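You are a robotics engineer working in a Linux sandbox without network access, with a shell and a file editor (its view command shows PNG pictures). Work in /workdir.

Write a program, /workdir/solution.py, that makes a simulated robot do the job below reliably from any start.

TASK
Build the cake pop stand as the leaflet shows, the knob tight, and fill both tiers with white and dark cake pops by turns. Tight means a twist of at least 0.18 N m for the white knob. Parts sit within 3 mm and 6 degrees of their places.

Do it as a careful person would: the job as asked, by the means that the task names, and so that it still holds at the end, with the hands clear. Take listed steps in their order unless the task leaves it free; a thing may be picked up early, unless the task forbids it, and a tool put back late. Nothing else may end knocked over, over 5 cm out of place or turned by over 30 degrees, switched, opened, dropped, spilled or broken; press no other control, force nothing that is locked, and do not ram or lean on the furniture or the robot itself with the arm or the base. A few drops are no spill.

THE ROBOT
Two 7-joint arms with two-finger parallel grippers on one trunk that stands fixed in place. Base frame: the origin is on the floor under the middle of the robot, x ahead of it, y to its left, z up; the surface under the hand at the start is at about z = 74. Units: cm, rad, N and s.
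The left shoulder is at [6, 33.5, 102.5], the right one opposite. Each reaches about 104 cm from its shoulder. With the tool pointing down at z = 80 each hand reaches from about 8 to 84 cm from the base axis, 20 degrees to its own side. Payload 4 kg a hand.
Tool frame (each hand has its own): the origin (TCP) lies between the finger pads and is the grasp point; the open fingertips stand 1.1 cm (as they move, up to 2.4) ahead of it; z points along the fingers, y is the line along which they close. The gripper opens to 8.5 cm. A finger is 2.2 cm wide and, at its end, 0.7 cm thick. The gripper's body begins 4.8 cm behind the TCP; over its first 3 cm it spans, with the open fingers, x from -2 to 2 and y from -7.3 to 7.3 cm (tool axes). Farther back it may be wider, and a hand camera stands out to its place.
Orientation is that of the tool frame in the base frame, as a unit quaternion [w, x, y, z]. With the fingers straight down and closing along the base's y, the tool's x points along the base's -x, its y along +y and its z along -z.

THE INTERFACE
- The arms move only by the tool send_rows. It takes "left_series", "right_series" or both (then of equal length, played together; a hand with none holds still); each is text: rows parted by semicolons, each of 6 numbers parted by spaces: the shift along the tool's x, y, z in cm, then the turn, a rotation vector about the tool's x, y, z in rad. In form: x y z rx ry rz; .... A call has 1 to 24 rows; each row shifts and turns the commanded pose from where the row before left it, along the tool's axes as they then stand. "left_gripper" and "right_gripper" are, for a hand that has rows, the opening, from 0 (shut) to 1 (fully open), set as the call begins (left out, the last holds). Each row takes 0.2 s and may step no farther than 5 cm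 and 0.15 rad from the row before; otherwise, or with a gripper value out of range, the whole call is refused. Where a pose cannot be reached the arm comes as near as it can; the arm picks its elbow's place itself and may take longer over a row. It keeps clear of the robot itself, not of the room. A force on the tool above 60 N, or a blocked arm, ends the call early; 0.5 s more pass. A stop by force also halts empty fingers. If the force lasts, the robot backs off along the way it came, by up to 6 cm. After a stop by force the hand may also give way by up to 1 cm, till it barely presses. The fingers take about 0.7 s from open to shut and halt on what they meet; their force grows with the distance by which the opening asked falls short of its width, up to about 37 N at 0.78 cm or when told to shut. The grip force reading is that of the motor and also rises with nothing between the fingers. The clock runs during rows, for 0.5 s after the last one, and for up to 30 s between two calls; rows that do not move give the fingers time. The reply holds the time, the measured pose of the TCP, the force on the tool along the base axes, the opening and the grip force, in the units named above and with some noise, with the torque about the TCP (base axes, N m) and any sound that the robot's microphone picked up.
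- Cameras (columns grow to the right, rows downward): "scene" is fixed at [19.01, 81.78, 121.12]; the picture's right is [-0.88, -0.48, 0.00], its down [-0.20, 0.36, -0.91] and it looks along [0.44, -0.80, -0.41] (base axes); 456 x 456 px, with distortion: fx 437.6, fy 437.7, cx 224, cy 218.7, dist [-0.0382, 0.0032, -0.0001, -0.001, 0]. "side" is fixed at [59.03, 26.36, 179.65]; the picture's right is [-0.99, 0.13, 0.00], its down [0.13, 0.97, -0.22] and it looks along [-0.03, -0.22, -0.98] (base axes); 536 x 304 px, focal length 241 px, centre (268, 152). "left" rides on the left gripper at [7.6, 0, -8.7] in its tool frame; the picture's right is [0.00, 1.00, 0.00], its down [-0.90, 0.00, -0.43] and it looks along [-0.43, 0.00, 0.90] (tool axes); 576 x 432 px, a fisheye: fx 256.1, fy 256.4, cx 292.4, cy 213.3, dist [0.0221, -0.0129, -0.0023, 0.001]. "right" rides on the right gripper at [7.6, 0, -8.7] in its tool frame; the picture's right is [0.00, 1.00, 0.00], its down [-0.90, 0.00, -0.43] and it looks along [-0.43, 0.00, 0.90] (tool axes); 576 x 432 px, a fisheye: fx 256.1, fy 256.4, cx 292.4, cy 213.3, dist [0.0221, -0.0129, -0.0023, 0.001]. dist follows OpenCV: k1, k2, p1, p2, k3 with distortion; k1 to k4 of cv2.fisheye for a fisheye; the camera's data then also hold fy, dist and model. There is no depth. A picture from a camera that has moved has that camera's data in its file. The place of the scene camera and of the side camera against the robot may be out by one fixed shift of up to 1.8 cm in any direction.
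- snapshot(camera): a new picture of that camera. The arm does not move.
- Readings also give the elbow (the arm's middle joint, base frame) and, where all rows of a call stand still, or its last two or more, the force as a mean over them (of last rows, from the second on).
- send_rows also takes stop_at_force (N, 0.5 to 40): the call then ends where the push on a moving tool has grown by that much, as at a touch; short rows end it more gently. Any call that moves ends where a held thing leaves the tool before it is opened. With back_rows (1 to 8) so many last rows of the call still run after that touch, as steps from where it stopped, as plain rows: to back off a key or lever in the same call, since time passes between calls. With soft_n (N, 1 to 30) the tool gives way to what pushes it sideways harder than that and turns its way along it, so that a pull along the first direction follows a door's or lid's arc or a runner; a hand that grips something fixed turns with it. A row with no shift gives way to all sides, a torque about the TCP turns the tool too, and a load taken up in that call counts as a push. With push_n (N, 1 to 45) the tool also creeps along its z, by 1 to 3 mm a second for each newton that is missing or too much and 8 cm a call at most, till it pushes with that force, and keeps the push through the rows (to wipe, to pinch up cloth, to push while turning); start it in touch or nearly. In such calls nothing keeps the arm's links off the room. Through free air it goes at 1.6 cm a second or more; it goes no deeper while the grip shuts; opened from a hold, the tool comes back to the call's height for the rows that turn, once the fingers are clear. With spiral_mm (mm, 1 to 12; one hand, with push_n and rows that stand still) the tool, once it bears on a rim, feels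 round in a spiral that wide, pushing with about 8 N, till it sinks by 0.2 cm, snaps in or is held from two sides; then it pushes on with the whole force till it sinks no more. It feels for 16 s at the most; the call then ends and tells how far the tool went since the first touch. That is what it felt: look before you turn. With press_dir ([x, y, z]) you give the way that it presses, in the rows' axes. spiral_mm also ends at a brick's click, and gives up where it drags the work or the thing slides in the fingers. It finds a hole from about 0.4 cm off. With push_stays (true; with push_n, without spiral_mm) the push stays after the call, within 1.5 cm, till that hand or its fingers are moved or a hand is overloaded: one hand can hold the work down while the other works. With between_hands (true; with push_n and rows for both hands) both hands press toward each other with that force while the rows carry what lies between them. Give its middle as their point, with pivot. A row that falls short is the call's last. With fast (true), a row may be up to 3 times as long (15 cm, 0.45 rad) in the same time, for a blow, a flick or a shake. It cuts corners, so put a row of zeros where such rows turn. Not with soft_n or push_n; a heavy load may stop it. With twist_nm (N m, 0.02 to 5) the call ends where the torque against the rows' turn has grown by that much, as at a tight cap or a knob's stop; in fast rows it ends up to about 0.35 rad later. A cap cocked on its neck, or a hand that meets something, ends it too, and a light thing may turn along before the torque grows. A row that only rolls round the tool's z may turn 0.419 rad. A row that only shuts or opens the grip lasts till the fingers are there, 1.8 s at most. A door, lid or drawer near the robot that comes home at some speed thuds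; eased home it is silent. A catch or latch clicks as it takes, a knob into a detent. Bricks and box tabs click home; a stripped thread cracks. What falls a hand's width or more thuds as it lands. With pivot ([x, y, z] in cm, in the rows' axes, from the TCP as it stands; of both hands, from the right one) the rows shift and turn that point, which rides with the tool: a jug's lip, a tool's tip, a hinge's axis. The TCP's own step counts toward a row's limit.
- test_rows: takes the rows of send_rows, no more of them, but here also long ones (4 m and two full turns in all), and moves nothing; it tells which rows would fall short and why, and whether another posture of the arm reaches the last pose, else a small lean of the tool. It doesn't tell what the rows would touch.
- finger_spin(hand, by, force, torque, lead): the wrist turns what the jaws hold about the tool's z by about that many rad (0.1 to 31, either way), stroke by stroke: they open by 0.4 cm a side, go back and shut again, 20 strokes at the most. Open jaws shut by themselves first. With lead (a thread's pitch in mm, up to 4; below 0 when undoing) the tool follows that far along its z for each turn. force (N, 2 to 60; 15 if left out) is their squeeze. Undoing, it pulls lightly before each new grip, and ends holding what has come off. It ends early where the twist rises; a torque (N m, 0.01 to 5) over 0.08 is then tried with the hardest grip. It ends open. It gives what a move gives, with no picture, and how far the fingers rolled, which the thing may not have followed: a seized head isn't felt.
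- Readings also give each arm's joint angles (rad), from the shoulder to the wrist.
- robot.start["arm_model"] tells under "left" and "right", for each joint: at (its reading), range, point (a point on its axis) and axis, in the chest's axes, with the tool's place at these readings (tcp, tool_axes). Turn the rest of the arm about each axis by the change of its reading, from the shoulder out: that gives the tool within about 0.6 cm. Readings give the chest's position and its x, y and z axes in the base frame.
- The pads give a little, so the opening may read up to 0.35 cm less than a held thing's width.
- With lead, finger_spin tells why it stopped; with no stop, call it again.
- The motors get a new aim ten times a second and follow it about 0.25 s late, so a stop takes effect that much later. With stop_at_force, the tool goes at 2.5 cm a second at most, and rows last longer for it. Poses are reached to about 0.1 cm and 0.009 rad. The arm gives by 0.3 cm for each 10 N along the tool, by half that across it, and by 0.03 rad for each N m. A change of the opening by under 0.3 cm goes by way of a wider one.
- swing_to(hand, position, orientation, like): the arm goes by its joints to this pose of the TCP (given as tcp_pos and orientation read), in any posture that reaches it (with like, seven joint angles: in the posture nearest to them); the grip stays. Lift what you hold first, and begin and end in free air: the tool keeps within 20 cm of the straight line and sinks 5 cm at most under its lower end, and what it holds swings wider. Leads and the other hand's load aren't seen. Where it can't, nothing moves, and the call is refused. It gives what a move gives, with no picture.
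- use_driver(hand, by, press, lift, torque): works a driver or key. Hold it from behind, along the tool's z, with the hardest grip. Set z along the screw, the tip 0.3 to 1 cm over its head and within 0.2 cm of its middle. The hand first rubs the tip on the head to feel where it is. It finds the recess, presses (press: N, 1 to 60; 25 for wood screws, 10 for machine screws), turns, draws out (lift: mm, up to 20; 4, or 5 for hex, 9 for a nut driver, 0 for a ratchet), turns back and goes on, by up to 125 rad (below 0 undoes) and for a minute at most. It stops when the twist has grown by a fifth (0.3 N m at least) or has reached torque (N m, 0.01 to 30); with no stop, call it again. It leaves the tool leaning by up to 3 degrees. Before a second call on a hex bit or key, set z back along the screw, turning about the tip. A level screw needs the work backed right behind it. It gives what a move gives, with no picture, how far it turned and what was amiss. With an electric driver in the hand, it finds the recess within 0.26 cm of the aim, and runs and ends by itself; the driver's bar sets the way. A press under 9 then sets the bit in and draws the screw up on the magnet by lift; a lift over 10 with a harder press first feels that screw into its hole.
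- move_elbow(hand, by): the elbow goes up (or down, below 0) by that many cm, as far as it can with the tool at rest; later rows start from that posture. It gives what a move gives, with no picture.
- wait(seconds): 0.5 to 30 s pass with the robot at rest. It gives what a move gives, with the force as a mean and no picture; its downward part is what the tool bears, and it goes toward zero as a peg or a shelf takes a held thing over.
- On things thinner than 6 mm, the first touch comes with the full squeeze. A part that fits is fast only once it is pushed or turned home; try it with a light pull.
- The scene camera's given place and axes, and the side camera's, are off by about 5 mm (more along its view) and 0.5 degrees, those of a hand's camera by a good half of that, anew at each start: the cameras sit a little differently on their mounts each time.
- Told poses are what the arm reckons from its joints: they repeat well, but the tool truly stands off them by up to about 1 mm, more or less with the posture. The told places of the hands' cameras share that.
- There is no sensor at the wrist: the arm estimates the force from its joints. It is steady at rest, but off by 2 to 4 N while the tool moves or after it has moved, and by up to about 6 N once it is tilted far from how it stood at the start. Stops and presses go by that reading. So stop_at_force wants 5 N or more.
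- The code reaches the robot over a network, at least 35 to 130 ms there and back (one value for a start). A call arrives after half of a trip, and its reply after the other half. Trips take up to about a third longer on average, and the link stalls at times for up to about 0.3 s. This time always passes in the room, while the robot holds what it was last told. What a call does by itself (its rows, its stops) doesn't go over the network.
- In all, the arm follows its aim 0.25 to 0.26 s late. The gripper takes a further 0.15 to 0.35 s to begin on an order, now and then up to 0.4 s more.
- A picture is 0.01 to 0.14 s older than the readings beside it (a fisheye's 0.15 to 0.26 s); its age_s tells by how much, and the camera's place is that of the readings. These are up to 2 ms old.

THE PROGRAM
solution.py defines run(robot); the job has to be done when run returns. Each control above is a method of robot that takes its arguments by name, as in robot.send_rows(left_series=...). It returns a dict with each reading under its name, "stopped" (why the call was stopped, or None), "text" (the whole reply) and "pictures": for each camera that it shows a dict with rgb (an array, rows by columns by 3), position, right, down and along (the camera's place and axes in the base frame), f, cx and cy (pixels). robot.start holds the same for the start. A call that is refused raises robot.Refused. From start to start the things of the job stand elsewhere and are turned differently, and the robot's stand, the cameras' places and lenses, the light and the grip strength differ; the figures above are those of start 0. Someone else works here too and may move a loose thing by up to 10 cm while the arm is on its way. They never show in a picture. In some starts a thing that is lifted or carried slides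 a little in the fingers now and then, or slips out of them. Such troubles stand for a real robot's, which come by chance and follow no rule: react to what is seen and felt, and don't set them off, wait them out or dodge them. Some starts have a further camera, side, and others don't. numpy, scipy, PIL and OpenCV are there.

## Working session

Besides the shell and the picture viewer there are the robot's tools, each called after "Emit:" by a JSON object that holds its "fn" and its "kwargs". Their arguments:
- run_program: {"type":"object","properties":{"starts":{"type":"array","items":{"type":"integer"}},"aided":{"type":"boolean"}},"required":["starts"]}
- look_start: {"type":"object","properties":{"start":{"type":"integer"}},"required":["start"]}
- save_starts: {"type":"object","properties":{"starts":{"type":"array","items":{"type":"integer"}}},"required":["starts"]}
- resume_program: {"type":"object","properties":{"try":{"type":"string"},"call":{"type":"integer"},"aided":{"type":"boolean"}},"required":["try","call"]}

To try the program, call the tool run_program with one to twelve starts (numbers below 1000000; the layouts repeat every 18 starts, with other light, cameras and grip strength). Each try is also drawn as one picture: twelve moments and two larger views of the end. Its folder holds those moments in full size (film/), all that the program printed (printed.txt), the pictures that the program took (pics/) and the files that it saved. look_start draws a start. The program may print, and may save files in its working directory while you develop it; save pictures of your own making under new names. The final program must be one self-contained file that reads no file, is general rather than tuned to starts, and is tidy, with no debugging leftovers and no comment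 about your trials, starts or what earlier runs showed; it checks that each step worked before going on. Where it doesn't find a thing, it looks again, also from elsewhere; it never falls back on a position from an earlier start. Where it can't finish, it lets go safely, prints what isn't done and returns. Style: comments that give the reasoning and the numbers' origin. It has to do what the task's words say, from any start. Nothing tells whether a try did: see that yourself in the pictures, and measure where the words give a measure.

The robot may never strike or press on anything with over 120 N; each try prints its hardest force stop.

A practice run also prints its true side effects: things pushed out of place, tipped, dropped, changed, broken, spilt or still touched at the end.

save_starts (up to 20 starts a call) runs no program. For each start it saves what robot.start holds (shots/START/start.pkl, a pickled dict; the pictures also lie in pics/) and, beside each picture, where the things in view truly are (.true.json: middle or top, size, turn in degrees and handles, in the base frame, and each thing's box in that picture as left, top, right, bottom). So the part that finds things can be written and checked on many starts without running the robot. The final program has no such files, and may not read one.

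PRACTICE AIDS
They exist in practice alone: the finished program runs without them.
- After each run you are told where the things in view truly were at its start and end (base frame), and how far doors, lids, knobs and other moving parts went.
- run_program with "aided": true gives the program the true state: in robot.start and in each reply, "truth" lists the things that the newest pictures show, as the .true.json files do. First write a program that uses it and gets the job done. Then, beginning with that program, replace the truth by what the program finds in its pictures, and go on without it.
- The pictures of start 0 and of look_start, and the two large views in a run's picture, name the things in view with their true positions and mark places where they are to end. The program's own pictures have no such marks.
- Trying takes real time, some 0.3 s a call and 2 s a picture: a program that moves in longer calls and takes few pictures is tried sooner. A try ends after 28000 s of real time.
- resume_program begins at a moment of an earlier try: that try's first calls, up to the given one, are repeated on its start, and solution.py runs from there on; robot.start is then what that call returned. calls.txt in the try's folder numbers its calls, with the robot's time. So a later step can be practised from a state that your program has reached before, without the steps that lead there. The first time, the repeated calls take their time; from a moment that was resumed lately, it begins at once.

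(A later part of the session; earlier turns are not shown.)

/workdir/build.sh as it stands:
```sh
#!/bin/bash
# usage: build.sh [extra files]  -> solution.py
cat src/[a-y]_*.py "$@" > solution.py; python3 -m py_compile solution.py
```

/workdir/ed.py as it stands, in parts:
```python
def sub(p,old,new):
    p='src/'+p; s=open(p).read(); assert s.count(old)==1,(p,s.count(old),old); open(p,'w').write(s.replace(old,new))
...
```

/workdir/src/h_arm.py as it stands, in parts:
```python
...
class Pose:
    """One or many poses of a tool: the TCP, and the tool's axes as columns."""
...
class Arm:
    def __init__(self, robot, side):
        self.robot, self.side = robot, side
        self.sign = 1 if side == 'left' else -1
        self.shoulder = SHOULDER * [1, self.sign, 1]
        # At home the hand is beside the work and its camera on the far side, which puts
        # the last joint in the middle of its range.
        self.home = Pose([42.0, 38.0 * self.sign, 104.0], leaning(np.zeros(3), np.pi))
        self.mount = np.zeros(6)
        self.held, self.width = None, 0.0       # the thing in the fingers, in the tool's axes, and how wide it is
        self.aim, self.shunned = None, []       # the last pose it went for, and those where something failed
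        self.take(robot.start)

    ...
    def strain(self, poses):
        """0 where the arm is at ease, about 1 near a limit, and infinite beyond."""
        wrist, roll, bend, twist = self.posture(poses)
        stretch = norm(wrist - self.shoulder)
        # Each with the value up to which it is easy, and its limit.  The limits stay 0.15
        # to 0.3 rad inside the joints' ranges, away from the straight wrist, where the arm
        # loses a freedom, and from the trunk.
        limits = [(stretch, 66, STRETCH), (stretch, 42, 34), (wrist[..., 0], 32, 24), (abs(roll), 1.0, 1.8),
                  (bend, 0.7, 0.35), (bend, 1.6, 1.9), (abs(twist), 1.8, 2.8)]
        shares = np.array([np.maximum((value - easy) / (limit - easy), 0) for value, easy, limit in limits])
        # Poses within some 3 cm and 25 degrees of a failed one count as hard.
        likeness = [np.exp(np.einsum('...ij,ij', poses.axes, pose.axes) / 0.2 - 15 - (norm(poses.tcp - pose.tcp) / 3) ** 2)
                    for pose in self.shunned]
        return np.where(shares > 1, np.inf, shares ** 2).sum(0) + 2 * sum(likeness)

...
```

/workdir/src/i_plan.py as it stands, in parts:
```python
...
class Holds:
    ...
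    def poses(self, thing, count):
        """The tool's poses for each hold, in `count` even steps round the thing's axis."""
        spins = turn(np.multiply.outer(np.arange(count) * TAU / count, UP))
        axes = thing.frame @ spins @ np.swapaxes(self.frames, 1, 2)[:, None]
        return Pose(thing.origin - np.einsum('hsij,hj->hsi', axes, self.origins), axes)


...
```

```bash
cd /workdir; cat src/g_find.py; cat dev.py ed.py
```

```text
# ------------------------------------------------------------------ finding things

CELL = 0.25
GRID = np.stack(np.meshgrid(np.arange(28, 100, CELL), np.arange(-52, 68, CELL), [0.0], indexing='ij'), -1)[:, :, 0]


def trust(view, points):
    """Near and steep views count most."""
    sight = view.position - points
    distance = norm(sight)
    return ramp(sight[..., 2] / distance, 0.4, 0.9) * np.minimum(25 / distance, 1.2) ** 2


def fuse(views, points, score):
    """The mean over the views of score(view, points), which is NaN where a view can't tell."""
    total, weights = 0.0, 0.15      # a lone poor view is not believed
    for view in views:
        value = score(view, points)
        weight = trust(view, points) * np.isfinite(value)
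        total, weights = total + weight * np.nan_to_num(value), weights + weight
    return total / weights


def woodiness(view, points):
    return ramp(view.read(WARM, points), 0.2, 0.45)


def best_patch(plan, depth_inside, band, yaws=(0.0,)):
    """Where a shape best fits the plan: high within `band` of its border, low just outside.

    depth_inside(x, y) tells how far inside the shape a point lies.  Returns score, x, y, yaw.
    """
    x, y = np.mgrid[-18:18 + CELL:CELL, -18:18 + CELL:CELL]
    found = []
    for yaw in yaws:
        depth = depth_inside(x * np.cos(yaw) + y * np.sin(yaw), y * np.cos(yaw) - x * np.sin(yaw))
        inside, outside = (depth > 0.1) & (depth < band), (depth < -0.2) & (depth > -0.3 - min(band, 1))
        score = cv2.filter2D(np.float32(plan), -1, np.float32(inside / inside.sum() - outside / outside.sum()))
        cell = np.unravel_index(score.argmax(), score.shape)
        found.append((score[cell], *GRID[cell][:2], yaw))
    return max(found)


def best_rectangle(plan, half, band):
    return best_patch(plan, lambda x, y: np.minimum(half[0] - abs(x), half[1] - abs(y)), band,
                      np.radians(np.arange(-90, 90, 3)))


def best_disc(plan, radius):
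    return best_patch(plan, lambda x, y: radius - np.hypot(x, y), radius)[:3]


def hole_pattern_yaw(views, centre, ring, count):
    """The bearing of one of `count` holes that are spread evenly round a centre: each is dark, or has a pop in it."""
    yaws = np.radians(np.arange(0, 360 / count, 1.0))
    spokes = heading(yaws[:, None] + np.arange(count) * TAU / count)

    def darkness(view, points):
        round_it = (view.read(LIGHT, points - 0.7 * spokes) + view.read(LIGHT, points + 0.7 * spokes)) / 2
        return 1 - view.read(LIGHT, points) / round_it

    def ball(view, points):
        return ball_votes(view, points.reshape(-1, 3)).max(0).reshape(points.shape[:-1])

    mouths = centre + ring * spokes
    balls = fuse(views, mouths + (STICK_LENGTH - HOLE_DEPTH) * UP, ball)
    return yaws[np.maximum(fuse(views, mouths, darkness), balls).sum(1).argmax()]


def near_views(views, point, count=5):
    """The views that show a point best."""
    merits = [trust(view, point) * view.sees(point + 1.5 * heading(np.arange(6) * TAU / 6)).mean() for view in views]
    return [views[i] for i in np.argsort(merits)[::-1][:count] if merits[i] > 0.03]


def find_wood(views):
    """The foot, the drying block, the loose tier and the leaflet; None for what isn't seen."""
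    plan = fuse(views, GRID + (FOOT_TOP + 0.4) * UP, woodiness)
    foot = block = tier = leaflet = None
    score, x, y = best_disc(plan, FOOT_RADIUS)
    if score > 0.5:
        centre = np.array([x, y, FOOT_TOP])
        near = near_views(views, centre)
        yaw = wrap(hole_pattern_yaw(near, centre, FOOT_HOLE_RING, 6) - np.pi / 2, TAU / 6)
        foot, _ = fit_slab(Foot(x, y, yaw), near)
        plan[norm(GRID - foot.middle) < FOOT_RADIUS + 1] = 0
    score, *place = best_rectangle(plan, BLOCK_HALF, 9)
    if score > 0.4:
        block, _ = fit_slab(Block(*place), near_views(views, np.array([*place[:2], BLOCK_TOP])))
        plan[np.all(abs(block.local(GRID)) < BLOCK_HALF + 1, -1)] = 0
    score, x, y = best_disc(plan, TIER_RADIUS)
    if score > 0.55:
        tier = Thing('tier', [x, y, TABLE + 0.2 + PARTS['tier'][1]])
        near = near_views(views, tier.origin)
        tier.spoke = heading(hole_pattern_yaw(near, tier.at(HUB_HEIGHT), TIER_HOLE_RING, 4))
        tier, _ = fit_thing(tier, near, [0.5, 0.5, 0.3, 1e-4, 1e-4, 0.05])
        plan[norm(GRID - at_height(tier.origin, 0)) < TIER_RADIUS + 1] = 0
    # The two brown pictures of the leaflet's lowest row are 20 cm apart, and at this
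    # height they lie 1.9 cm behind its lower edge.
    score, x, y, yaw = best_patch(plan, lambda x, y: 2.8 - np.hypot(1.4 * x, abs(y) - 10), 3,
                                  np.radians(np.arange(-24, 25, 3)))
    if score > 0.35:
        leaflet = Leaflet(x - 1.9 * np.cos(yaw), y - 1.9 * np.sin(yaw), yaw)
        leaflet, _ = fit_slab(leaflet, near_views(views, leaflet.printed(0, 5)), (0.7, 0.7, 0.05), (9, 6, 4, 2.5))
    return foot, block, tier, leaflet


def find_tray(views):
    """The tray, by its dark rim; the wooden things have dark edges too, and are left out."""
    points = GRID + (TRAY_RIM - 0.3) * UP
    wood = ndimage.binary_dilation(fuse(views, points, woodiness) > 0.3, iterations=5)
    plan = fuse(views, points, lambda view, points: 1 - view.read(LIGHT, points))
    ridge = np.clip(ndimage.white_tophat(plan, 7), 0, 0.15) / 0.15
    score, *place = best_rectangle(ridge * ~wood, TRAY_HALF, 0.6)
    if score > 0.15:
        return fit_slab(Tray(*place), near_views(views, np.array([*place[:2], TRAY_FLOOR])), reaches=(4, 2.5, 2))[0]


def find_cup(views):
    """The cup is the one blue thing: blue from its unglazed foot up to its rim."""
    def blueness(view, points):
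        return np.fmin(*(ramp(view.read(WARM, points + z * UP), -0.06, -0.14) for z in (TABLE + 3, CUP_TOP - 0.3)))

    score, x, y = best_disc(fuse(views, GRID, blueness), CUP_RADIUS)
    if score > 0.1:
        near = near_views(views, np.array([x, y, CUP_TOP - 4]), 3)
        return fit_slab(Cup(x, y, 0.0), near, (2, 2, 1e-3), (20, 12, 6, 3))[0]


def peaks(score, least, count, gap=2.0):
    """The places of the highest local maxima in a plan."""
    tops = np.argwhere((score == ndimage.maximum_filter(score, int(2 * gap / CELL))) & (score > least))
    return [GRID[tuple(cell)] for cell in sorted(tops, key=lambda cell: -score[tuple(cell)])[:count]]


def bright_disc(view, points, radius):
    """How well a plan shows a white disc that is brighter than its surroundings on every side."""
    light = view.read(LIGHT, points)
    steps = []
    for way in heading(np.arange(12) * TAU / 12)[:, :2] / CELL:
        inner, outer = (np.roll(light, np.int32(np.round(-way * r)), (0, 1)) for r in (radius - 0.5, radius + 0.5))
        steps.append(np.clip(np.log(inner / outer) / 0.15, -1, 1))
    colour = ndimage.gaussian_filter(view.read(WARM, points), 2, truncate=2)
    return np.mean(steps, 0) * ramp(abs(colour), 0.13, 0.07)


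BALL_SIZES = np.geomspace(7, 36, 10)        # radii in pixels


def ball_maps(view):
    """For white and for dark, and for each of BALL_SIZES: how much each pixel looks like a ball's middle."""
    light, warm, yellow, _ = view.channels
    cream = ramp(warm, 0.04, 0.10) * ramp(warm, 0.42, 0.28) * ramp(light, 0.35, 0.5)
    # A dark ball is taken together with its white swirl.
    brown = ramp(light, 0.58, 0.42) * ramp(warm, 0.1, 0.2) * ramp(yellow, 0.09, 0.03)
    brown = cv2.morphologyEx(np.float32(brown), cv2.MORPH_CLOSE, disc_kernel(7))
    maps = np.zeros((2, len(BALL_SIZES)) + view.size, np.float32)
    for i, size in enumerate(BALL_SIZES):
        reach = int(1.5 * size)
        distance = np.hypot(*np.mgrid[-reach:reach + 1, -reach:reach + 1]) / size
        inside, ring = distance < 0.95, (distance > 1.15) & (distance < 1.5)
        kernel = np.float32(inside / inside.sum() - ring / ring.sum())
        shows = cv2.filter2D(np.float32(view.free), -1, np.float32(inside / inside.sum())) > 0.85
        for j, plane in enumerate((cream * (1 - brown), brown)):
            maps[j, i] = np.where(shows, cv2.filter2D(np.float32(plane * view.free), -1, kernel), np.nan)
    return maps


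def ball_votes(view, points):
    """Both colours' scores for a ball at each point; NaN out of view."""
    if view.ball_maps is None:
        view.ball_maps = np.float16(ball_maps(view))
    column, row = np.int32(view.project(points).round()).T
    size = view.focal[0] * BALL_RADIUS / norm(points - view.position)
    level = np.int32(np.interp(size, BALL_SIZES, np.arange(len(BALL_SIZES))).round())
    return np.float32(view.ball_maps[:, level, row.clip(0, view.size[0] - 1), column.clip(0, view.size[1] - 1)])


def find_balls(views, room, count):
    """Up to `count` balls of each colour, as (colour, centre, score); room(points) is the free space round points.

    A ball has to show at the same place in the room, and in the right size, from two
    sides.  Once it is found, the pixels it covers no longer vote, so that rays through two
    different balls can't make up a third.
    """
    layers = []
    for z in np.arange(TABLE + BALL_RADIUS, TIER_TOP + STICK_LENGTH, 0.7):
        points = GRID[::2, ::2].reshape(-1, 3) + z * UP
        liked = sum(np.nan_to_num(ball_votes(view, points)).max(0) > 0.25 for view in views)
        layers.append(points[liked >= 2])
    points = np.concatenate(layers)
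    points = points[room(points) > BALL_RADIUS - 0.7]
    votes = np.array([ball_votes(view, points) for view in views])
    weights = np.array([trust(view, points) + 0.05 for view in views]) * np.isfinite(votes[:, 0])
    votes, wanted, balls = np.nan_to_num(votes), np.array([count, count]), []
    while wanted.any() and len(points):
        score = np.sum(votes * weights[:, None], 0) / (weights.sum(0) + 0.5)
        score *= (np.sum((votes > 0.25) & (weights[:, None] > 0), 0) >= 2) & (wanted[:, None] > 0)
        colour, best = np.unravel_index(score.argmax(), score.shape)
        if score[colour, best] < 0.17:
            break
        centre = points[best]
        balls.append((COLOURS[colour], centre, score[colour, best]))
        wanted[colour] -= 1
        weights[:, norm(points - centre) < 2.3] = 0
        for i, view in enumerate(views):
            sight = centre - view.position
            weights[i, angle_between(points - view.position, sight) < 1.2 * BALL_RADIUS / norm(sight)] = 0
    return balls


def directions(count):
    """Unit vectors spread evenly over the sphere."""
    z = np.linspace(-1, 1, count)
    return heading(np.arange(count) * np.pi * (3 - np.sqrt(5))) * np.sqrt(1 - z * z)[:, None] + z[:, None] * UP


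def stick_scores(views, world, centre, axes, balls):
    """For each axis, how well a thin white line runs that way from a ball."""
    points = centre + np.linspace(2.1, STICK_LENGTH - 0.3, 12)[:, None] * axes[:, None]

    def ridge(view, points):
        aside = 0.5 * unit(np.cross(axes[:, None], points - view.position))
        light, warm = ([view.read(channel, points + side * aside) for side in (0, 1, -1)] for channel in (LIGHT, WARM))
        brighter = np.log(light[0] / np.maximum(*light[1:]))
        whiter = np.minimum(*warm[1:]) - warm[0]
        value = np.clip(np.maximum(brighter / 0.08, whiter / 0.15), -0.3, 1)
        return np.where(over_balls(points, balls, view) | world.hides(view, points), np.nan, value)

    return fuse(views, points, ridge).mean(1)


def find_stick(views, world, centre, balls):
    """The axis of the stick on a loose ball, and its score."""
    axes = directions(12000)
    gaps = world.room(centre + np.linspace(2, STICK_LENGTH, 9)[:, None] * axes[:, None]).min(1)
    # A loose stick goes through nothing, and rests on something.  It points up only where
    # it leans on the foot or the block, and then by 45 degrees at most.
    possible = (gaps > -0.2) & (axes[:, 2] < 0.7)
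    axes, afloat = axes[possible], ramp(abs(gaps[possible] - STICK_RADIUS), 0, 2.0) ** 0.5
    scores = stick_scores(views, world, centre, axes, balls) * (1 - 0.4 * afloat)
    return axes[scores.argmax()], scores.max()


def fit_ball(colour, centre, views, spread=(0.4, 0.4, 0.4), reaches=(6, 4, 2.5, 2)):
    return Fit(views, lambda origin, view: Thing(colour, origin).ball_edges(view), centre, spread, reaches)


def find_pops(views, world):
    """The cake pops, five of each colour at most."""
    balls = []
    for colour, centre, score in find_balls(views, world.room, 7):
        fit = fit_ball(colour, centre, near_views(views, centre))
        # Patches of print or shade can pass for a ball's colour, but have no round outline.
        if fit.support > 0.4:
            balls.append((score * fit.support, Thing(colour, fit.values)))
    balls = [ball for _, ball in sorted(balls, key=lambda pair: -pair[0])]
    balls = [ball for colour in COLOURS for ball in [ball for ball in balls if ball.kind == colour][:5]]
    pops = []
    for ball in balls:
        hole, near = world.hole_of(ball), near_views(views, ball.origin)
        if hole:
            # A ball's height shows less well than the hole's depth tells it.
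            centre = at_height(ball.origin, hole.ball[2]) if ball.origin[2] < hole.ball[2] + 0.5 else ball.origin
            pops.append(Thing(ball.kind, centre, hole.mouth - hole.depth * UP - centre))
            continue
        # Shade under a ball makes it seem up to 0.4 cm higher than it lies.
        lying = at_height(ball.origin, world.floor(ball.origin) + BALL_RADIUS)
        if norm(lying - ball.origin) < 0.55:
            ball.origin = fit_ball(ball.kind, lying, near, (0.3, 0.3, 1e-3), (3, 2)).values
        axis, _ = find_stick(near, world, ball.origin, [other.origin for other in balls])
        pops.append(Thing(ball.kind, ball.origin, axis))
    return pops


def resting_poses(kind, place, world):
    """How a small part may rest at a place."""
    length = PARTS[kind][1]
    return [Thing(kind, at_height(place, world.floor(at_height(place, BLOCK_TOP + 1)) + length))]


def find_part(kind, views, world):
    """The column, the collar or the knob; None if it isn't seen."""
    radius, length = PARTS[kind]

    def likeness(view, points):
        if kind == 'collar':
            return ndimage.gaussian_filter(ramp(view.read(YELLOW, points), 0.2, 0.45), 3, truncate=2)
        return bright_disc(view, points, radius - 0.25 * (kind == 'knob'))

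    found = []
    for place in peaks(fuse(views, GRID + (TABLE + 0.2 + length) * UP, likeness), 0.2, 4):
        near = near_views(views, at_height(place, TABLE + length))
        for guess in resting_poses(kind, place, world):
            thing, fit = fit_thing(guess, near, [0.4, 0.4] + [1e-3] * 4)
            found.append((fit.support, thing))
    # The column passes for the knob with a support of up to 0.5, but is found first.
    found = [(support, thing) for support, thing in found
             if support > 0.45 and all(other.gap(thing.at(length / 2)) > 0.5 for other in world.obstacles()[1:])]
    return max(found, key=lambda pair: pair[0])[1] if found else None


def find_on_rod(kind, views, world):
    """A part that sits on the rod, or None."""
    guess = world.seat(kind)
    near = near_views(views, guess.origin)
    if kind == 'tier':
        guess.spoke = heading(hole_pattern_yaw(near, guess.at(HUB_HEIGHT), TIER_HOLE_RING, 4))
    thing, fit = fit_thing(guess, near, [0.1, 0.1, 0.4, 1e-3, 1e-3, 0.02], (9, 6, 4, 2.5, 2))
    print('   on rod', kind, fit.values.round(2), fit.seen, '%.2f' % fit.support)
    return thing if fit.support > 0.5 else None


# ------------------------------------------------------------------ second looks

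def hide_thing(view, thing):
    if thing.is_pop:
        view.hide(ball_outline(thing.origin, BALL_RADIUS, view, 16, None, 0).points)
        view.hide(np.vstack([edge.points for edge in flanks(thing.origin, thing.end, STICK_RADIUS, view, 2, None, 0)]))
    else:
        view.hide(thing.beads()[:, :3])


def resight(thing, view, world):
    """A resting thing anew from one close picture, or None if it is no longer there.

    What it rests on gives its height, which one picture could not.
    """
    def outline(values, view):
        edges = placed(values).ball_edges(view) if thing.is_pop else placed(values).outline(view)
        return [edge.only(~world.hides(view, edge.points)) for edge in edges]

    def placed(values):
        return thing.nudged(np.array([*values[:2], 0, 0, 0, values[2]]))

    fit = Fit([view], outline, np.zeros(3), [0.4, 0.4, 0.06], (9, 6, 4, 2.5, 2))
    print('   resight', thing.kind, fit.values.round(2), fit.seen, '%.2f' % fit.support)
    if fit.seen < 12 or fit.support < 0.4 or norm(fit.values[:2]) > 0.9:
        return None
    seen, hole = placed(fit.values), world.hole_of(thing)
    if hole:
        return Thing(seen.kind, seen.origin, hole.mouth - hole.depth * UP - seen.origin)
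    if seen.is_pop:
        balls = [other.origin for other in world.things if other.is_pop]
        axis, score = find_stick([view], world, seen.origin, balls)
        print('   lying stick %.2f was %.2f' % (score, stick_scores([view], world, seen.origin, seen.axis[None], balls)[0]), 'turned %.1f' % np.degrees(angle_between(axis, seen.axis)), (axis - seen.axis).round(2))
        if score > max(stick_scores([view], world, seen.origin, seen.axis[None], balls)[0] + 0.15, 0.4):
            return Thing(seen.kind, seen.origin, axis)
    return seen


def sight_held(arm, view):
    """The held thing as the hand's camera shows it, or None."""
    load = arm.load
    x, y, z = arm.pose.axes.T
    lever = load.origin - arm.pose.tcp - (fingertip(arm.width) - 1) * z

    def placed(values):
        # Between the pads a thing can slide and pivot, but it stays in the middle.
        shift = values[0] * x + values[1] * z + turn(values[2] * y) @ lever - lever
        return load.nudged(np.concatenate([shift, values[2] * y + values[3] * load.axis]))

    def outline(values, view):
        return placed(values).ball_edges(view) if load.is_pop else placed(values).outline(view)

    def merit(fit):
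        return fit.support * ramp(fit.seen, 6, 14) - 0.1 * norm(fit.values[:2]) - 0.3 * abs(fit.values[2])

    fit = Fit([view], outline, np.zeros(4), [0.15, 0.1, 0.01, 0.02])
    print('   held', load.kind, fit.values.round(2), fit.error.round(2), fit.seen, '%.2f %.2f' % (fit.support, fit.swell))
    if fit.support < 0.8:
        # A ball looks the same however it has pivoted.
        pivots = [0] if load.is_pop and arm.width > 1 else [0, -0.2, 0.2]
        slid = [Fit([view], outline, [*start, 0], [0.3, 0.3, 0.1 if len(pivots) > 1 else 0.01, 0.02], (9, 6, 4, 2.5, 2))
                for start in itertools.product((-0.6, 0, 0.6), (0, 0.6), pivots)]
        slid = max(slid, key=merit)
        print('   slid?', slid.values.round(2), slid.error.round(2), slid.seen, '%.2f %.2f' % (slid.support, slid.swell))
        fit = slid if merit(slid) > merit(fit) + 0.1 else fit
    if merit(fit) > 0.35:
        return placed(fit.values)


def sight_stick(pop, view):
    """A held pop with its stick as the picture shows it, or None.  The tip has to show against wood."""
    axes = directions(60000)
    axes = axes[angle_between(axes, pop.axis) < 0.6]
    tips = pop.origin + STICK_LENGTH * axes
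    sights = unit(tips - view.position)
    aside = unit(np.cross(axes, sights))
    onward = np.cross(sights, aside)

    def evidence(points):
        light, warm = ([view.read(channel, points + 0.45 * side * aside) for side in (0, 1, -1)]
                       for channel in (LIGHT, WARM))
        whiter = (np.minimum(*warm[1:]) - warm[0]) / 0.3
        # Against the table it is lighter or darker, as the light falls.
        apart = np.maximum(light[0] - np.maximum(*light[1:]), np.minimum(*light[1:]) - light[0]) / 0.12
        value = np.clip(np.maximum(whiter, apart * (abs(warm[0]) < 0.25)), 0, 1)
        return np.where(over_balls(points, pop.origin, view), np.nan, value)

    shaft = evidence(pop.origin + np.linspace(3, STICK_LENGTH - 0.3, 10)[:, None, None] * axes)
    last, past = evidence(tips), evidence(tips + 0.45 * onward)
    scores = np.nansum(shaft, 0) / (np.isfinite(shaft).sum(0) + 1) + np.nan_to_num(last - past)
    best = np.argmax(scores - 0.7 * angle_between(axes, pop.axis))
    guess = Thing(pop.kind, pop.origin, axes[best])

    def placed(values):
        return guess.nudged(np.concatenate([np.zeros(3), guess.frame[:, :2] @ values]))

    fit = Fit([view], lambda values, view: placed(values).tip_edges(view), np.zeros(2), [0.04, 0.04], (4, 2.5, 2))
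    print('   stick', '%.2f' % scores[best], fit.values.round(3), fit.error.round(3), fit.seen, '%.2f %.2f' % (fit.support, fit.swell), 'turned %.1f' % np.degrees(angle_between(placed(fit.values).axis, pop.axis)))
    if scores[best] > 0.9 and fit.support > 0.35:
        return placed(fit.values)


def sight_slab(slab, view, world):
    """The foot or the block anew from one picture, or None if it is no longer there."""
    for thing in world.things + [world.seat(kind) for kind in world.built]:
        hide_thing(view, thing)
    seen, fit = fit_slab(slab, [view], (0.4, 0.4, 0.02), (9, 6, 4, 2.5, 2))
    print('   slab', (seen.values - slab.values).round(2), fit.seen, '%.2f' % fit.support)
    return seen if fit.support > 0.4 else None


def sight_hole(hole, view):
    """A hole's mouth by its own dark spot, or None."""
    fit = Fit([view], lambda shift, view: [hole_edge(hole.mouth + [*shift, 0])], np.zeros(2), [0.25, 0.25], (4, 2.5, 2))
    print('   hole', fit.values.round(2), fit.seen, '%.2f %.2f' % (fit.support, fit.swell))
    return hole.mouth + [*fit.values, 0] if fit.seen >= 6 and fit.support > 0.6 else None
import sys,glob,warnings,time; sys.path.insert(0,'/workdir')
from data import *
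for f in sorted(glob.glob('/workdir/src/[a-y]_*.py')): exec(compile(open(f).read(),f,'exec'))
np.set_printoptions(precision=2,suppress=True,linewidth=200)
def views_of(run,mounts=None,told=False):
    out=[]; T={}
    for sd,p,r,t in shots(run):
        v=View(p,sd,r[sd+'_tcp_pos'],r[sd+'_grip_width'],np.zeros(6) if mounts is None else mounts[sd]); v.rgb=p['rgb']; v.pic=p; v.truth=t
        if told: v.tcp=np.array(p['position'])-v.tool@CAMERA_PLACE; v.set_mount(np.zeros(6) if mounts is None else mounts[sd])
        out.append(v)
        for x in t or []: T[(x['name'],tuple(np.round(np.array(x['centre'])/2)))]=x
    return out,list(T.values())
def named(T,n): return [t for t in T if n in t['name']]
def draw(v,edges,sc=3,box=None,gamma=0.7):
    im=cv2.resize((255*(v.rgb/255.)**gamma).astype(np.uint8),None,fx=sc,fy=sc,interpolation=cv2.INTER_CUBIC)
    for e in edges:
        for u in v.project(e.points if hasattr(e,'points') else np.asarray(e).reshape(-1,3)): cv2.circle(im,tuple(int(round(((x+.5)*sc-.5)*4)) for x in u),4,(0,255,0),-1,cv2.LINE_AA,2)
    if box is not None: l,t,r,b=[int(x*sc) for x in box]; im=np.pad(im,((600,600),(600,600),(0,0)))[t+600:b+600,l+600:r+600]
    return im
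def save(ims,cols,name='v/f.png'):
    h=max(i.shape[0] for i in ims); w=max(i.shape[1] for i in ims); W=np.zeros((h*((len(ims)+cols-1)//cols),w*cols,3),np.uint8)
    for k,i in enumerate(ims): W[k//cols*h:k//cols*h+i.shape[0],k%cols*w:k%cols*w+i.shape[1]]=i
    Image.fromarray(W).save(name)
class Look:
    """One recorded look: view(), world, arm (pose, held, load), about (Things among the caller's locals), truth."""
    def __init__(s,run,i,d,pic,truth):
        s.run,s.i,s.d,s.pic,s.truth,s.caller=run,i,d,pic,truth,d['caller']
        s.about={k:Thing(*v) for k,v in d['about'].items()}
        w=s.world=World()
        for n,c in dict(foot=Foot,block=Block,tray=Tray,leaflet=Leaflet,cup=Cup).items():
            if d['slabs'][n] is not None: setattr(w,n,c(*d['slabs'][n]))
        w.things=[Thing(*t) for t in d['things']]; w.built=d['built']; w.tier_turn=d['tier_turn']
        a=s.arm=Arm.__new__(Arm); a.side=d['side']; a.sign=1 if a.side=='left' else -1; a.shoulder=SHOULDER*[1,a.sign,1]
        a.pose=Pose(d['tcp'],d['axes']); a.opening=d['opening']; a.width=d['width']; a.mount=d['mount']; a.held=d['held'] and Thing(*d['held'])
    def view(s,mount=None):
        p=dict(s.pic); p['rgb']=np.array(Image.open(p['file']).convert('RGB'))
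        v=View(p,s.d['side'],s.d['tcp'],s.d['opening'],s.d['mount'] if mount is None else mount); v.rgb=p['rgb']; return v
def looks(run):
    log=pickle.load(open(f'runs/{run}/log.pkl','rb')); D=pickle.load(open(f'runs/{run}/looks.pkl','rb'))
    fs=sorted((f for f in glob.glob(f'runs/{run}/pics/*.png') if not f.split('/')[-1].startswith('000_') and f.split('_')[-1] in('left.png','right.png')),key=lambda f:int(f.split('/')[-1].split('_')[0]))
    return [Look(run,i,d,dict(log[d['call']][2]['pictures'][d['side']],file=f),log[d['call']][2].get('truth')) for i,(d,f) in enumerate(zip(D,fs))]
def shown(edges): return [e.points[e.shown] for e in edges if e.shown.any()]
def crop(v,p,edges=(),r=50,sc=4):
    u=v.project(np.asarray(p,float)); return draw(v,edges,sc,(u[0]-r,u[1]-r,u[0]+r,u[1]+r))[:2*r*sc,:2*r*sc]
def sub(p,old,new):
    p='src/'+p; s=open(p).read(); assert s.count(old)==1,(p,s.count(old),old); open(p,'w').write(s.replace(old,new))
def between(p,a,b,new):
    p='src/'+p; s=open(p).read(); i=s.index(a); j=s.index(b,i) if b else len(s); open(p,'w').write(s[:i]+new+s[j:])
```

```bash
cd /workdir; python3 - <<'E'
from ed import *
sub('h_arm.py',"Pose([42.0, 38.0 * self.sign, 104.0]","Pose([40.0, 51.0 * self.sign, 105.0]")
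sub('h_arm.py',"""        # loses a freedom, and from the trunk.
""","""        # loses a freedom, from the trunk and from the other hand's home.
""")
sub('h_arm.py',"""(wrist[..., 0], 32, 24), (abs(roll), 1.0, 1.8),
                  (bend, 0.7, 0.35), (bend, 1.6, 1.9), (abs(twist), 1.8, 2.8)]""","""(wrist[..., 0], 32, 24),
                  (self.sign * wrist[..., 1], -12, -32), (self.sign * poses.tcp[..., 1], -22, -36),
                  (abs(roll), 1.0, 1.8), (bend, 0.7, 0.35), (bend, 1.6, 1.9), (abs(twist), 1.8, 2.8)]""")
E
export OMP_NUM_THREADS=1; (timeout 550 python3 t_mock.py 4 6 10 0 1 2 3 5 7 > /tmp/m1.txt &  timeout 550 python3 t_mock.py 14 15 17 8 9 11 12 13 16 > /tmp/m2.txt; wait); cut -c1-330 /tmp/m1.txt /tmp/m2.txt
```

```text
4 moves 15 t 834 cpu 27 ['The stand is built and filled.'] []
6 moves 15 t 851 cpu 32 ['The stand is built and filled.'] []
10 moves 15 t 827 cpu 25 ['The stand is built and filled.'] ['l st71 r0.2 b2.1 t0.5', 'l st72 r0.2 b2.2 t0.5']
0 moves 14 t 828 cpu 28 ['The stand is built and filled.'] ['l st70 r-0.4 b2.0 t-0.8', 'r st40 r0.6 b0.4 t-3.0', 'r st41 r0.7 b0.4 t3.1']
1 moves 16 t 882 cpu 32 ['The stand is built and filled.'] ['l st70 r0.3 b2.1 t0.7']
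2 moves 16 t 906 cpu 28 ['The stand is built and filled.'] []
3 moves 15 t 820 cpu 39 ['The stand is built and filled.'] ['l st69 r-0.3 b2.1 t-0.6', 'l st70 r-0.3 b2.0 t-0.6', 'l st71 r-0.3 b2.1 t-0.6']
5 moves 15 t 861 cpu 38 ['The stand is built and filled.'] ['l st68 r-0.1 b2.1 t-0.1', 'l st69 r-0.1 b2.0 t-0.2', 'l st70 r-0.1 b2.2 t-0.2']
7 moves 15 t 820 cpu 24 ['The stand is built and filled.'] ['l st69 r0.3 b2.0 t0.6']
14 moves 15 t 829 cpu 25 ['The stand is built and filled.'] ['l st68 r-0.1 b2.0 t-0.2', 'l st72 r-0.2 b2.2 t-0.4', 'r st52 r-0.9 b1.3 t-3.0']
15 moves 14 t 804 cpu 18 ['The stand is built and filled.'] ['l st67 r-0.0 b2.0 t-0.1', 'l st68 r-0.0 b2.1 t-0.1']
17 moves 15 t 831 cpu 23 ['The stand is built and filled.'] []
8 moves 15 t 823 cpu 28 ['The stand is built and filled.'] []
9 moves 16 t 888 cpu 43 ['The stand is built and filled.'] []
11 moves 15 t 868 cpu 25 ['The stand is built and filled.'] ['l st72 r-0.4 b2.0 t-1.0', 'r st72 r0.3 b2.0 t-2.0', 'r st72 r0.3 b2.0 t-2.1', 'r st72 r0.3 b2.0 t-2.2', 'r st72 r0.3 b2.0 t-2.3']
12 moves 15 t 826 cpu 22 ['The stand is built and filled.'] []
13 moves 16 t 863 cpu 32 ['The stand is built and filled.'] []
16 moves 18 t 946 cpu 55 ['The stand is built and filled.'] ['l st70 r-0.1 b2.1 t-0.2', 'l st71 r-0.1 b2.2 t-0.2']
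```

```bash
cd /workdir; ./build.sh src/dev_rec.py; rm -rf bak/src_015; cp -r src bak/src_015
```

```text
(no output)
```

Emit:
{"fn": "run_program", "kwargs": {"starts": [61,62,65], "aided": true}}

```text
start 61: the program ran to its end; ended at 1953 s after 872 calls; force stops 0; side effects: none; picture: runs/015_start61/film.png
truly, at the start (base frame, cm): round stand foot middle [63.3, 21.2, 80.7], turned -98.0 degrees; white column middle [51.8, 44.7, 76.0], turned -169.0 degrees; upper tier middle [67.4, 49.2, 76.6], turned -90.0 degrees; brass collar middle [55.0, 38.6, 74.6], turned -22.0 degrees; white cake pop middle [60.5, 2.6, 80.0], turned -90.0 degrees; dark cake pop middle [45.8, -9.0, 75.0], turned 15.0 degrees; white cake pop middle [53.1, 0.9, 75.0], turned -20.0 degrees; dark cake pop middle [67.4, 6.0, 80.0], turned -90.0 degrees; white cake pop middle [67.4, -0.9, 80.0], turned -90.0 degrees; dark cake pop middle [67.3, -15.0, 80.0], turned -90.0 degrees; white cake pop middle [67.4, -8.1, 80.0], turned -90.0 degrees; dark cake pop middle [80.8, 0.2, 75.0], turned -40.0 degrees; white cake pop middle [74.4, -11.4, 80.0], turned -90.0 degrees; dark cake pop middle [74.3, 2.6, 80.0], turned -90.0 degrees; white knob middle [75.5, 44.2, 75.9], turned 57.0 degrees; drying block middle [67.4, -4.5, 75.8], turned -90.0 degrees
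truly, at the end (base frame, cm): round stand foot middle [63.6, 21.3, 80.7], turned -98.0 degrees; white column middle [63.6, 21.3, 78.8], turned -74.0 degrees; upper tier middle [63.6, 21.3, 83.0], turned -101.0 degrees; brass collar middle [63.6, 21.3, 85.8], turned 72.0 degrees; white cake pop middle [65.9, 18.0, 86.7], turned -120.0 degrees; dark cake pop middle [64.8, 28.8, 80.3], turned 10.0 degrees; white cake pop middle [57.7, 25.8, 80.3], turned 40.0 degrees; dark cake pop middle [67.0, 23.6, 86.7], turned 15.0 degrees; white cake pop middle [61.7, 24.5, 86.7], turned -75.0 degrees; dark cake pop middle [69.9, 16.4, 80.3], turned 15.0 degrees; white cake pop middle [70.8, 23.9, 80.3], turned -120.0 degrees; dark cake pop middle [43.3, 38.0, 75.0], turned 99.0 degrees; white cake pop middle [74.4, -11.4, 80.0], turned -90.0 degrees; dark cake pop middle [60.7, 19.2, 86.7], turned -30.0 degrees; white knob middle [63.6, 21.3, 87.9], turned -149.0 degrees; churn bridge middle [58.1, -71.5, 79.3], turned -90.0 degrees
op is not where it was.
559/155 Trouble: the white cake pop is not where it was.
594/168 Trouble: the white cake pop is not where it was.
629/181 Trouble: the white cake pop is not where it was.
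664/194 Trouble: the white cake pop is not where it was.
698/207 Trouble: the white cake pop is not where it was.
732/220 Trouble: the white cake pop is not where it was.
766/233 Trouble: the white cake pop is not where it was.
801/246 Trouble: the white cake pop is not where it was.
836/259 Trouble: the white cake pop is not where it was.
871/272 Trouble: the white cake pop is not where it was.
873/272 Not done: a white cake pop in the tier, a dark cake pop in the foot, a white cake pop in the foot.

start 62: the program ran to its end; ended at 1636 s after 768 calls; force stops 0; side effects: pp pop7 is still touched; picture: runs/015_start62/film.png
truly, at the start (base frame, cm): round stand foot middle [62.4, 21.6, 80.7], turned -92.0 degrees; white column middle [73.8, 45.1, 76.4], turned -86.0 degrees; upper tier middle [63.7, 51.0, 76.6], turned 9.0 degrees; brass collar middle [67.9, 41.9, 75.0], turned 156.0 degrees; white cake pop middle [50.9, 2.4, 75.0], turned -177.0 degrees; dark cake pop middle [60.3, -11.4, 80.0], turned -90.0 degrees; white cake pop middle [60.3, -4.5, 80.0], turned -90.0 degrees; dark cake pop middle [67.4, 6.0, 80.0], turned -90.0 degrees; white cake pop middle [67.4, -0.9, 80.0], turned -90.0 degrees; dark cake pop middle [67.3, -15.0, 80.0], turned -90.0 degrees; white cake pop middle [67.4, -8.1, 80.0], turned -90.0 degrees; dark cake pop middle [74.3, -4.4, 80.0], turned -90.0 degrees; white cake pop middle [84.5, -6.4, 75.0], turned 169.0 degrees; dark cake pop middle [74.3, 2.6, 80.0], turned -90.0 degrees; white knob middle [74.2, 36.8, 75.9], turned 44.0 degrees; drying block middle [67.4, -4.5, 75.8], turned -90.0 degrees
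truly, at the end (base frame, cm): round stand foot middle [62.6, 19.7, 80.7], turned -83.0 degrees; white column middle [62.7, 19.7, 78.8], turned -5.0 degrees; upper tier middle [62.7, 19.7, 83.0], turned 10.0 degrees; brass collar middle [62.7, 19.7, 85.8], turned -107.0 degrees; white cake pop middle [63.4, 11.7, 80.3], turned 147.0 degrees; dark cake pop middle [60.7, 16.8, 86.7], turned 20.0 degrees; white cake pop middle [66.1, 17.5, 86.7], turned -22.0 degrees; dark cake pop middle [65.1, 22.9, 86.7], turned 23.0 degrees; white cake pop middle [59.3, 21.8, 86.7], turned -125.0 degrees; dark cake pop middle [62.0, 27.2, 80.3], turned -96.0 degrees; white cake pop middle [68.7, 24.0, 80.3], turned -126.0 degrees; dark cake pop middle [36.2, -51.4, 104.8], turned -77.0 degrees; white cake pop middle [84.5, -6.4, 75.0], turned 169.0 degrees; dark cake pop middle [70.0, 16.6, 80.3], turned -6.0 degrees; white knob middle [62.6, 19.7, 87.9], turned 111.0 degrees; churn bridge middle [58.1, -71.5, 79.3], turned -90.0 degrees
dark cake pop.
552/167 Trouble: there is no place for the dark cake pop.
579/179 Trouble: there is no place for the dark cake pop.
606/191 Trouble: there is no place for the dark cake pop.
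633/203 Trouble: there is no place for the dark cake pop.
660/215 Trouble: there is no place for the dark cake pop.
687/227 Trouble: there is no place for the dark cake pop.
714/239 Trouble: there is no place for the dark cake pop.
741/251 Trouble: there is no place for the dark cake pop.
768/263 Trouble: there is no place for the dark cake pop.
768/263 Trouble: there is no place for the dark cake pop.
769/263 Not done: a dark cake pop in the foot, a white cake pop in the foot, a dark cake pop in the foot.

start 65: the program ran to its end; ended at 751 s after 178 calls; force stops 0; side effects: none; picture: runs/015_start65/film.png
truly, at the start (base frame, cm): round stand foot middle [62.6, 11.2, 80.7], turned -95.0 degrees; white column middle [61.0, 29.1, 76.4], turned -80.0 degrees; upper tier middle [66.2, 40.0, 76.6], turned 78.0 degrees; brass collar middle [66.9, 30.1, 75.0], turned -80.0 degrees; white cake pop middle [45.1, -4.9, 75.0], turned 21.0 degrees; dark cake pop middle [58.3, -21.2, 77.8], turned -63.0 degrees; white cake pop middle [60.3, -14.5, 80.0], turned -90.0 degrees; dark cake pop middle [67.4, -4.0, 80.0], turned -90.0 degrees; white cake pop middle [67.4, -10.9, 80.0], turned -90.0 degrees; dark cake pop middle [67.3, -25.0, 80.0], turned -90.0 degrees; white cake pop middle [67.4, -18.1, 80.0], turned -90.0 degrees; dark cake pop middle [74.3, -14.4, 80.0], turned -90.0 degrees; white cake pop middle [84.0, -19.0, 75.0], turned 179.0 degrees; dark cake pop middle [74.3, -7.4, 80.0], turned -90.0 degrees; white knob middle [72.8, 31.2, 75.9], turned -80.0 degrees; drying block middle [67.4, -14.5, 75.8], turned -90.0 degrees
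truly, at the end (base frame, cm): round stand foot middle [62.6, 11.3, 80.7], turned -95.0 degrees; white column middle [62.6, 11.3, 78.8], turned -103.0 degrees; upper tier middle [62.7, 11.3, 83.0], turned 167.0 degrees; brass collar middle [62.6, 11.3, 85.8], turned 167.0 degrees; white cake pop middle [45.1, -4.9, 75.0], turned 21.0 degrees; dark cake pop middle [58.3, -21.2, 77.8], turned -63.0 degrees; white cake pop middle [60.3, -14.5, 80.0], turned -90.0 degrees; dark cake pop middle [67.4, -4.0, 80.0], turned -90.0 degrees; white cake pop middle [67.4, -10.9, 80.0], turned -90.0 degrees; dark cake pop middle [67.3, -25.0, 80.0], turned -90.0 degrees; white cake pop middle [67.4, -18.1, 80.0], turned -90.0 degrees; dark cake pop middle [74.3, -14.4, 80.0], turned -90.0 degrees; white cake pop middle [84.0, -19.0, 75.0], turned 179.0 degrees; dark cake pop middle [74.3, -7.4, 80.0], turned -90.0 degrees; white knob middle [62.6, 11.3, 87.9], turned -165.0 degrees; stand parts tray middle [65.7, 37.0, 74.5], turned -80.0 degrees
  Trouble: the left arm fell short.
169/36  Trouble: the left arm fell short.
170/36  Trouble: the left arm fell short.
171/36  Trouble: the left arm fell short.
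172/36  Trouble: the left arm fell short.
173/36  Trouble: the left arm fell short.
174/36  Trouble: the left arm fell short.
175/36  Trouble: the left arm fell short.
176/36  Trouble: the left arm fell short.
179/36  Not done: the white knob, a dark cake pop in the tier, a white cake pop in the tier, a dark cake pop in the tier, a white cake pop in the tier, a dark cake pop in the foot, a white cake pop in the foot, a dark cake pop in the foot, a white cake pop in the foot, a dark cake pop in the foot, a white cake pop in the foot.
```

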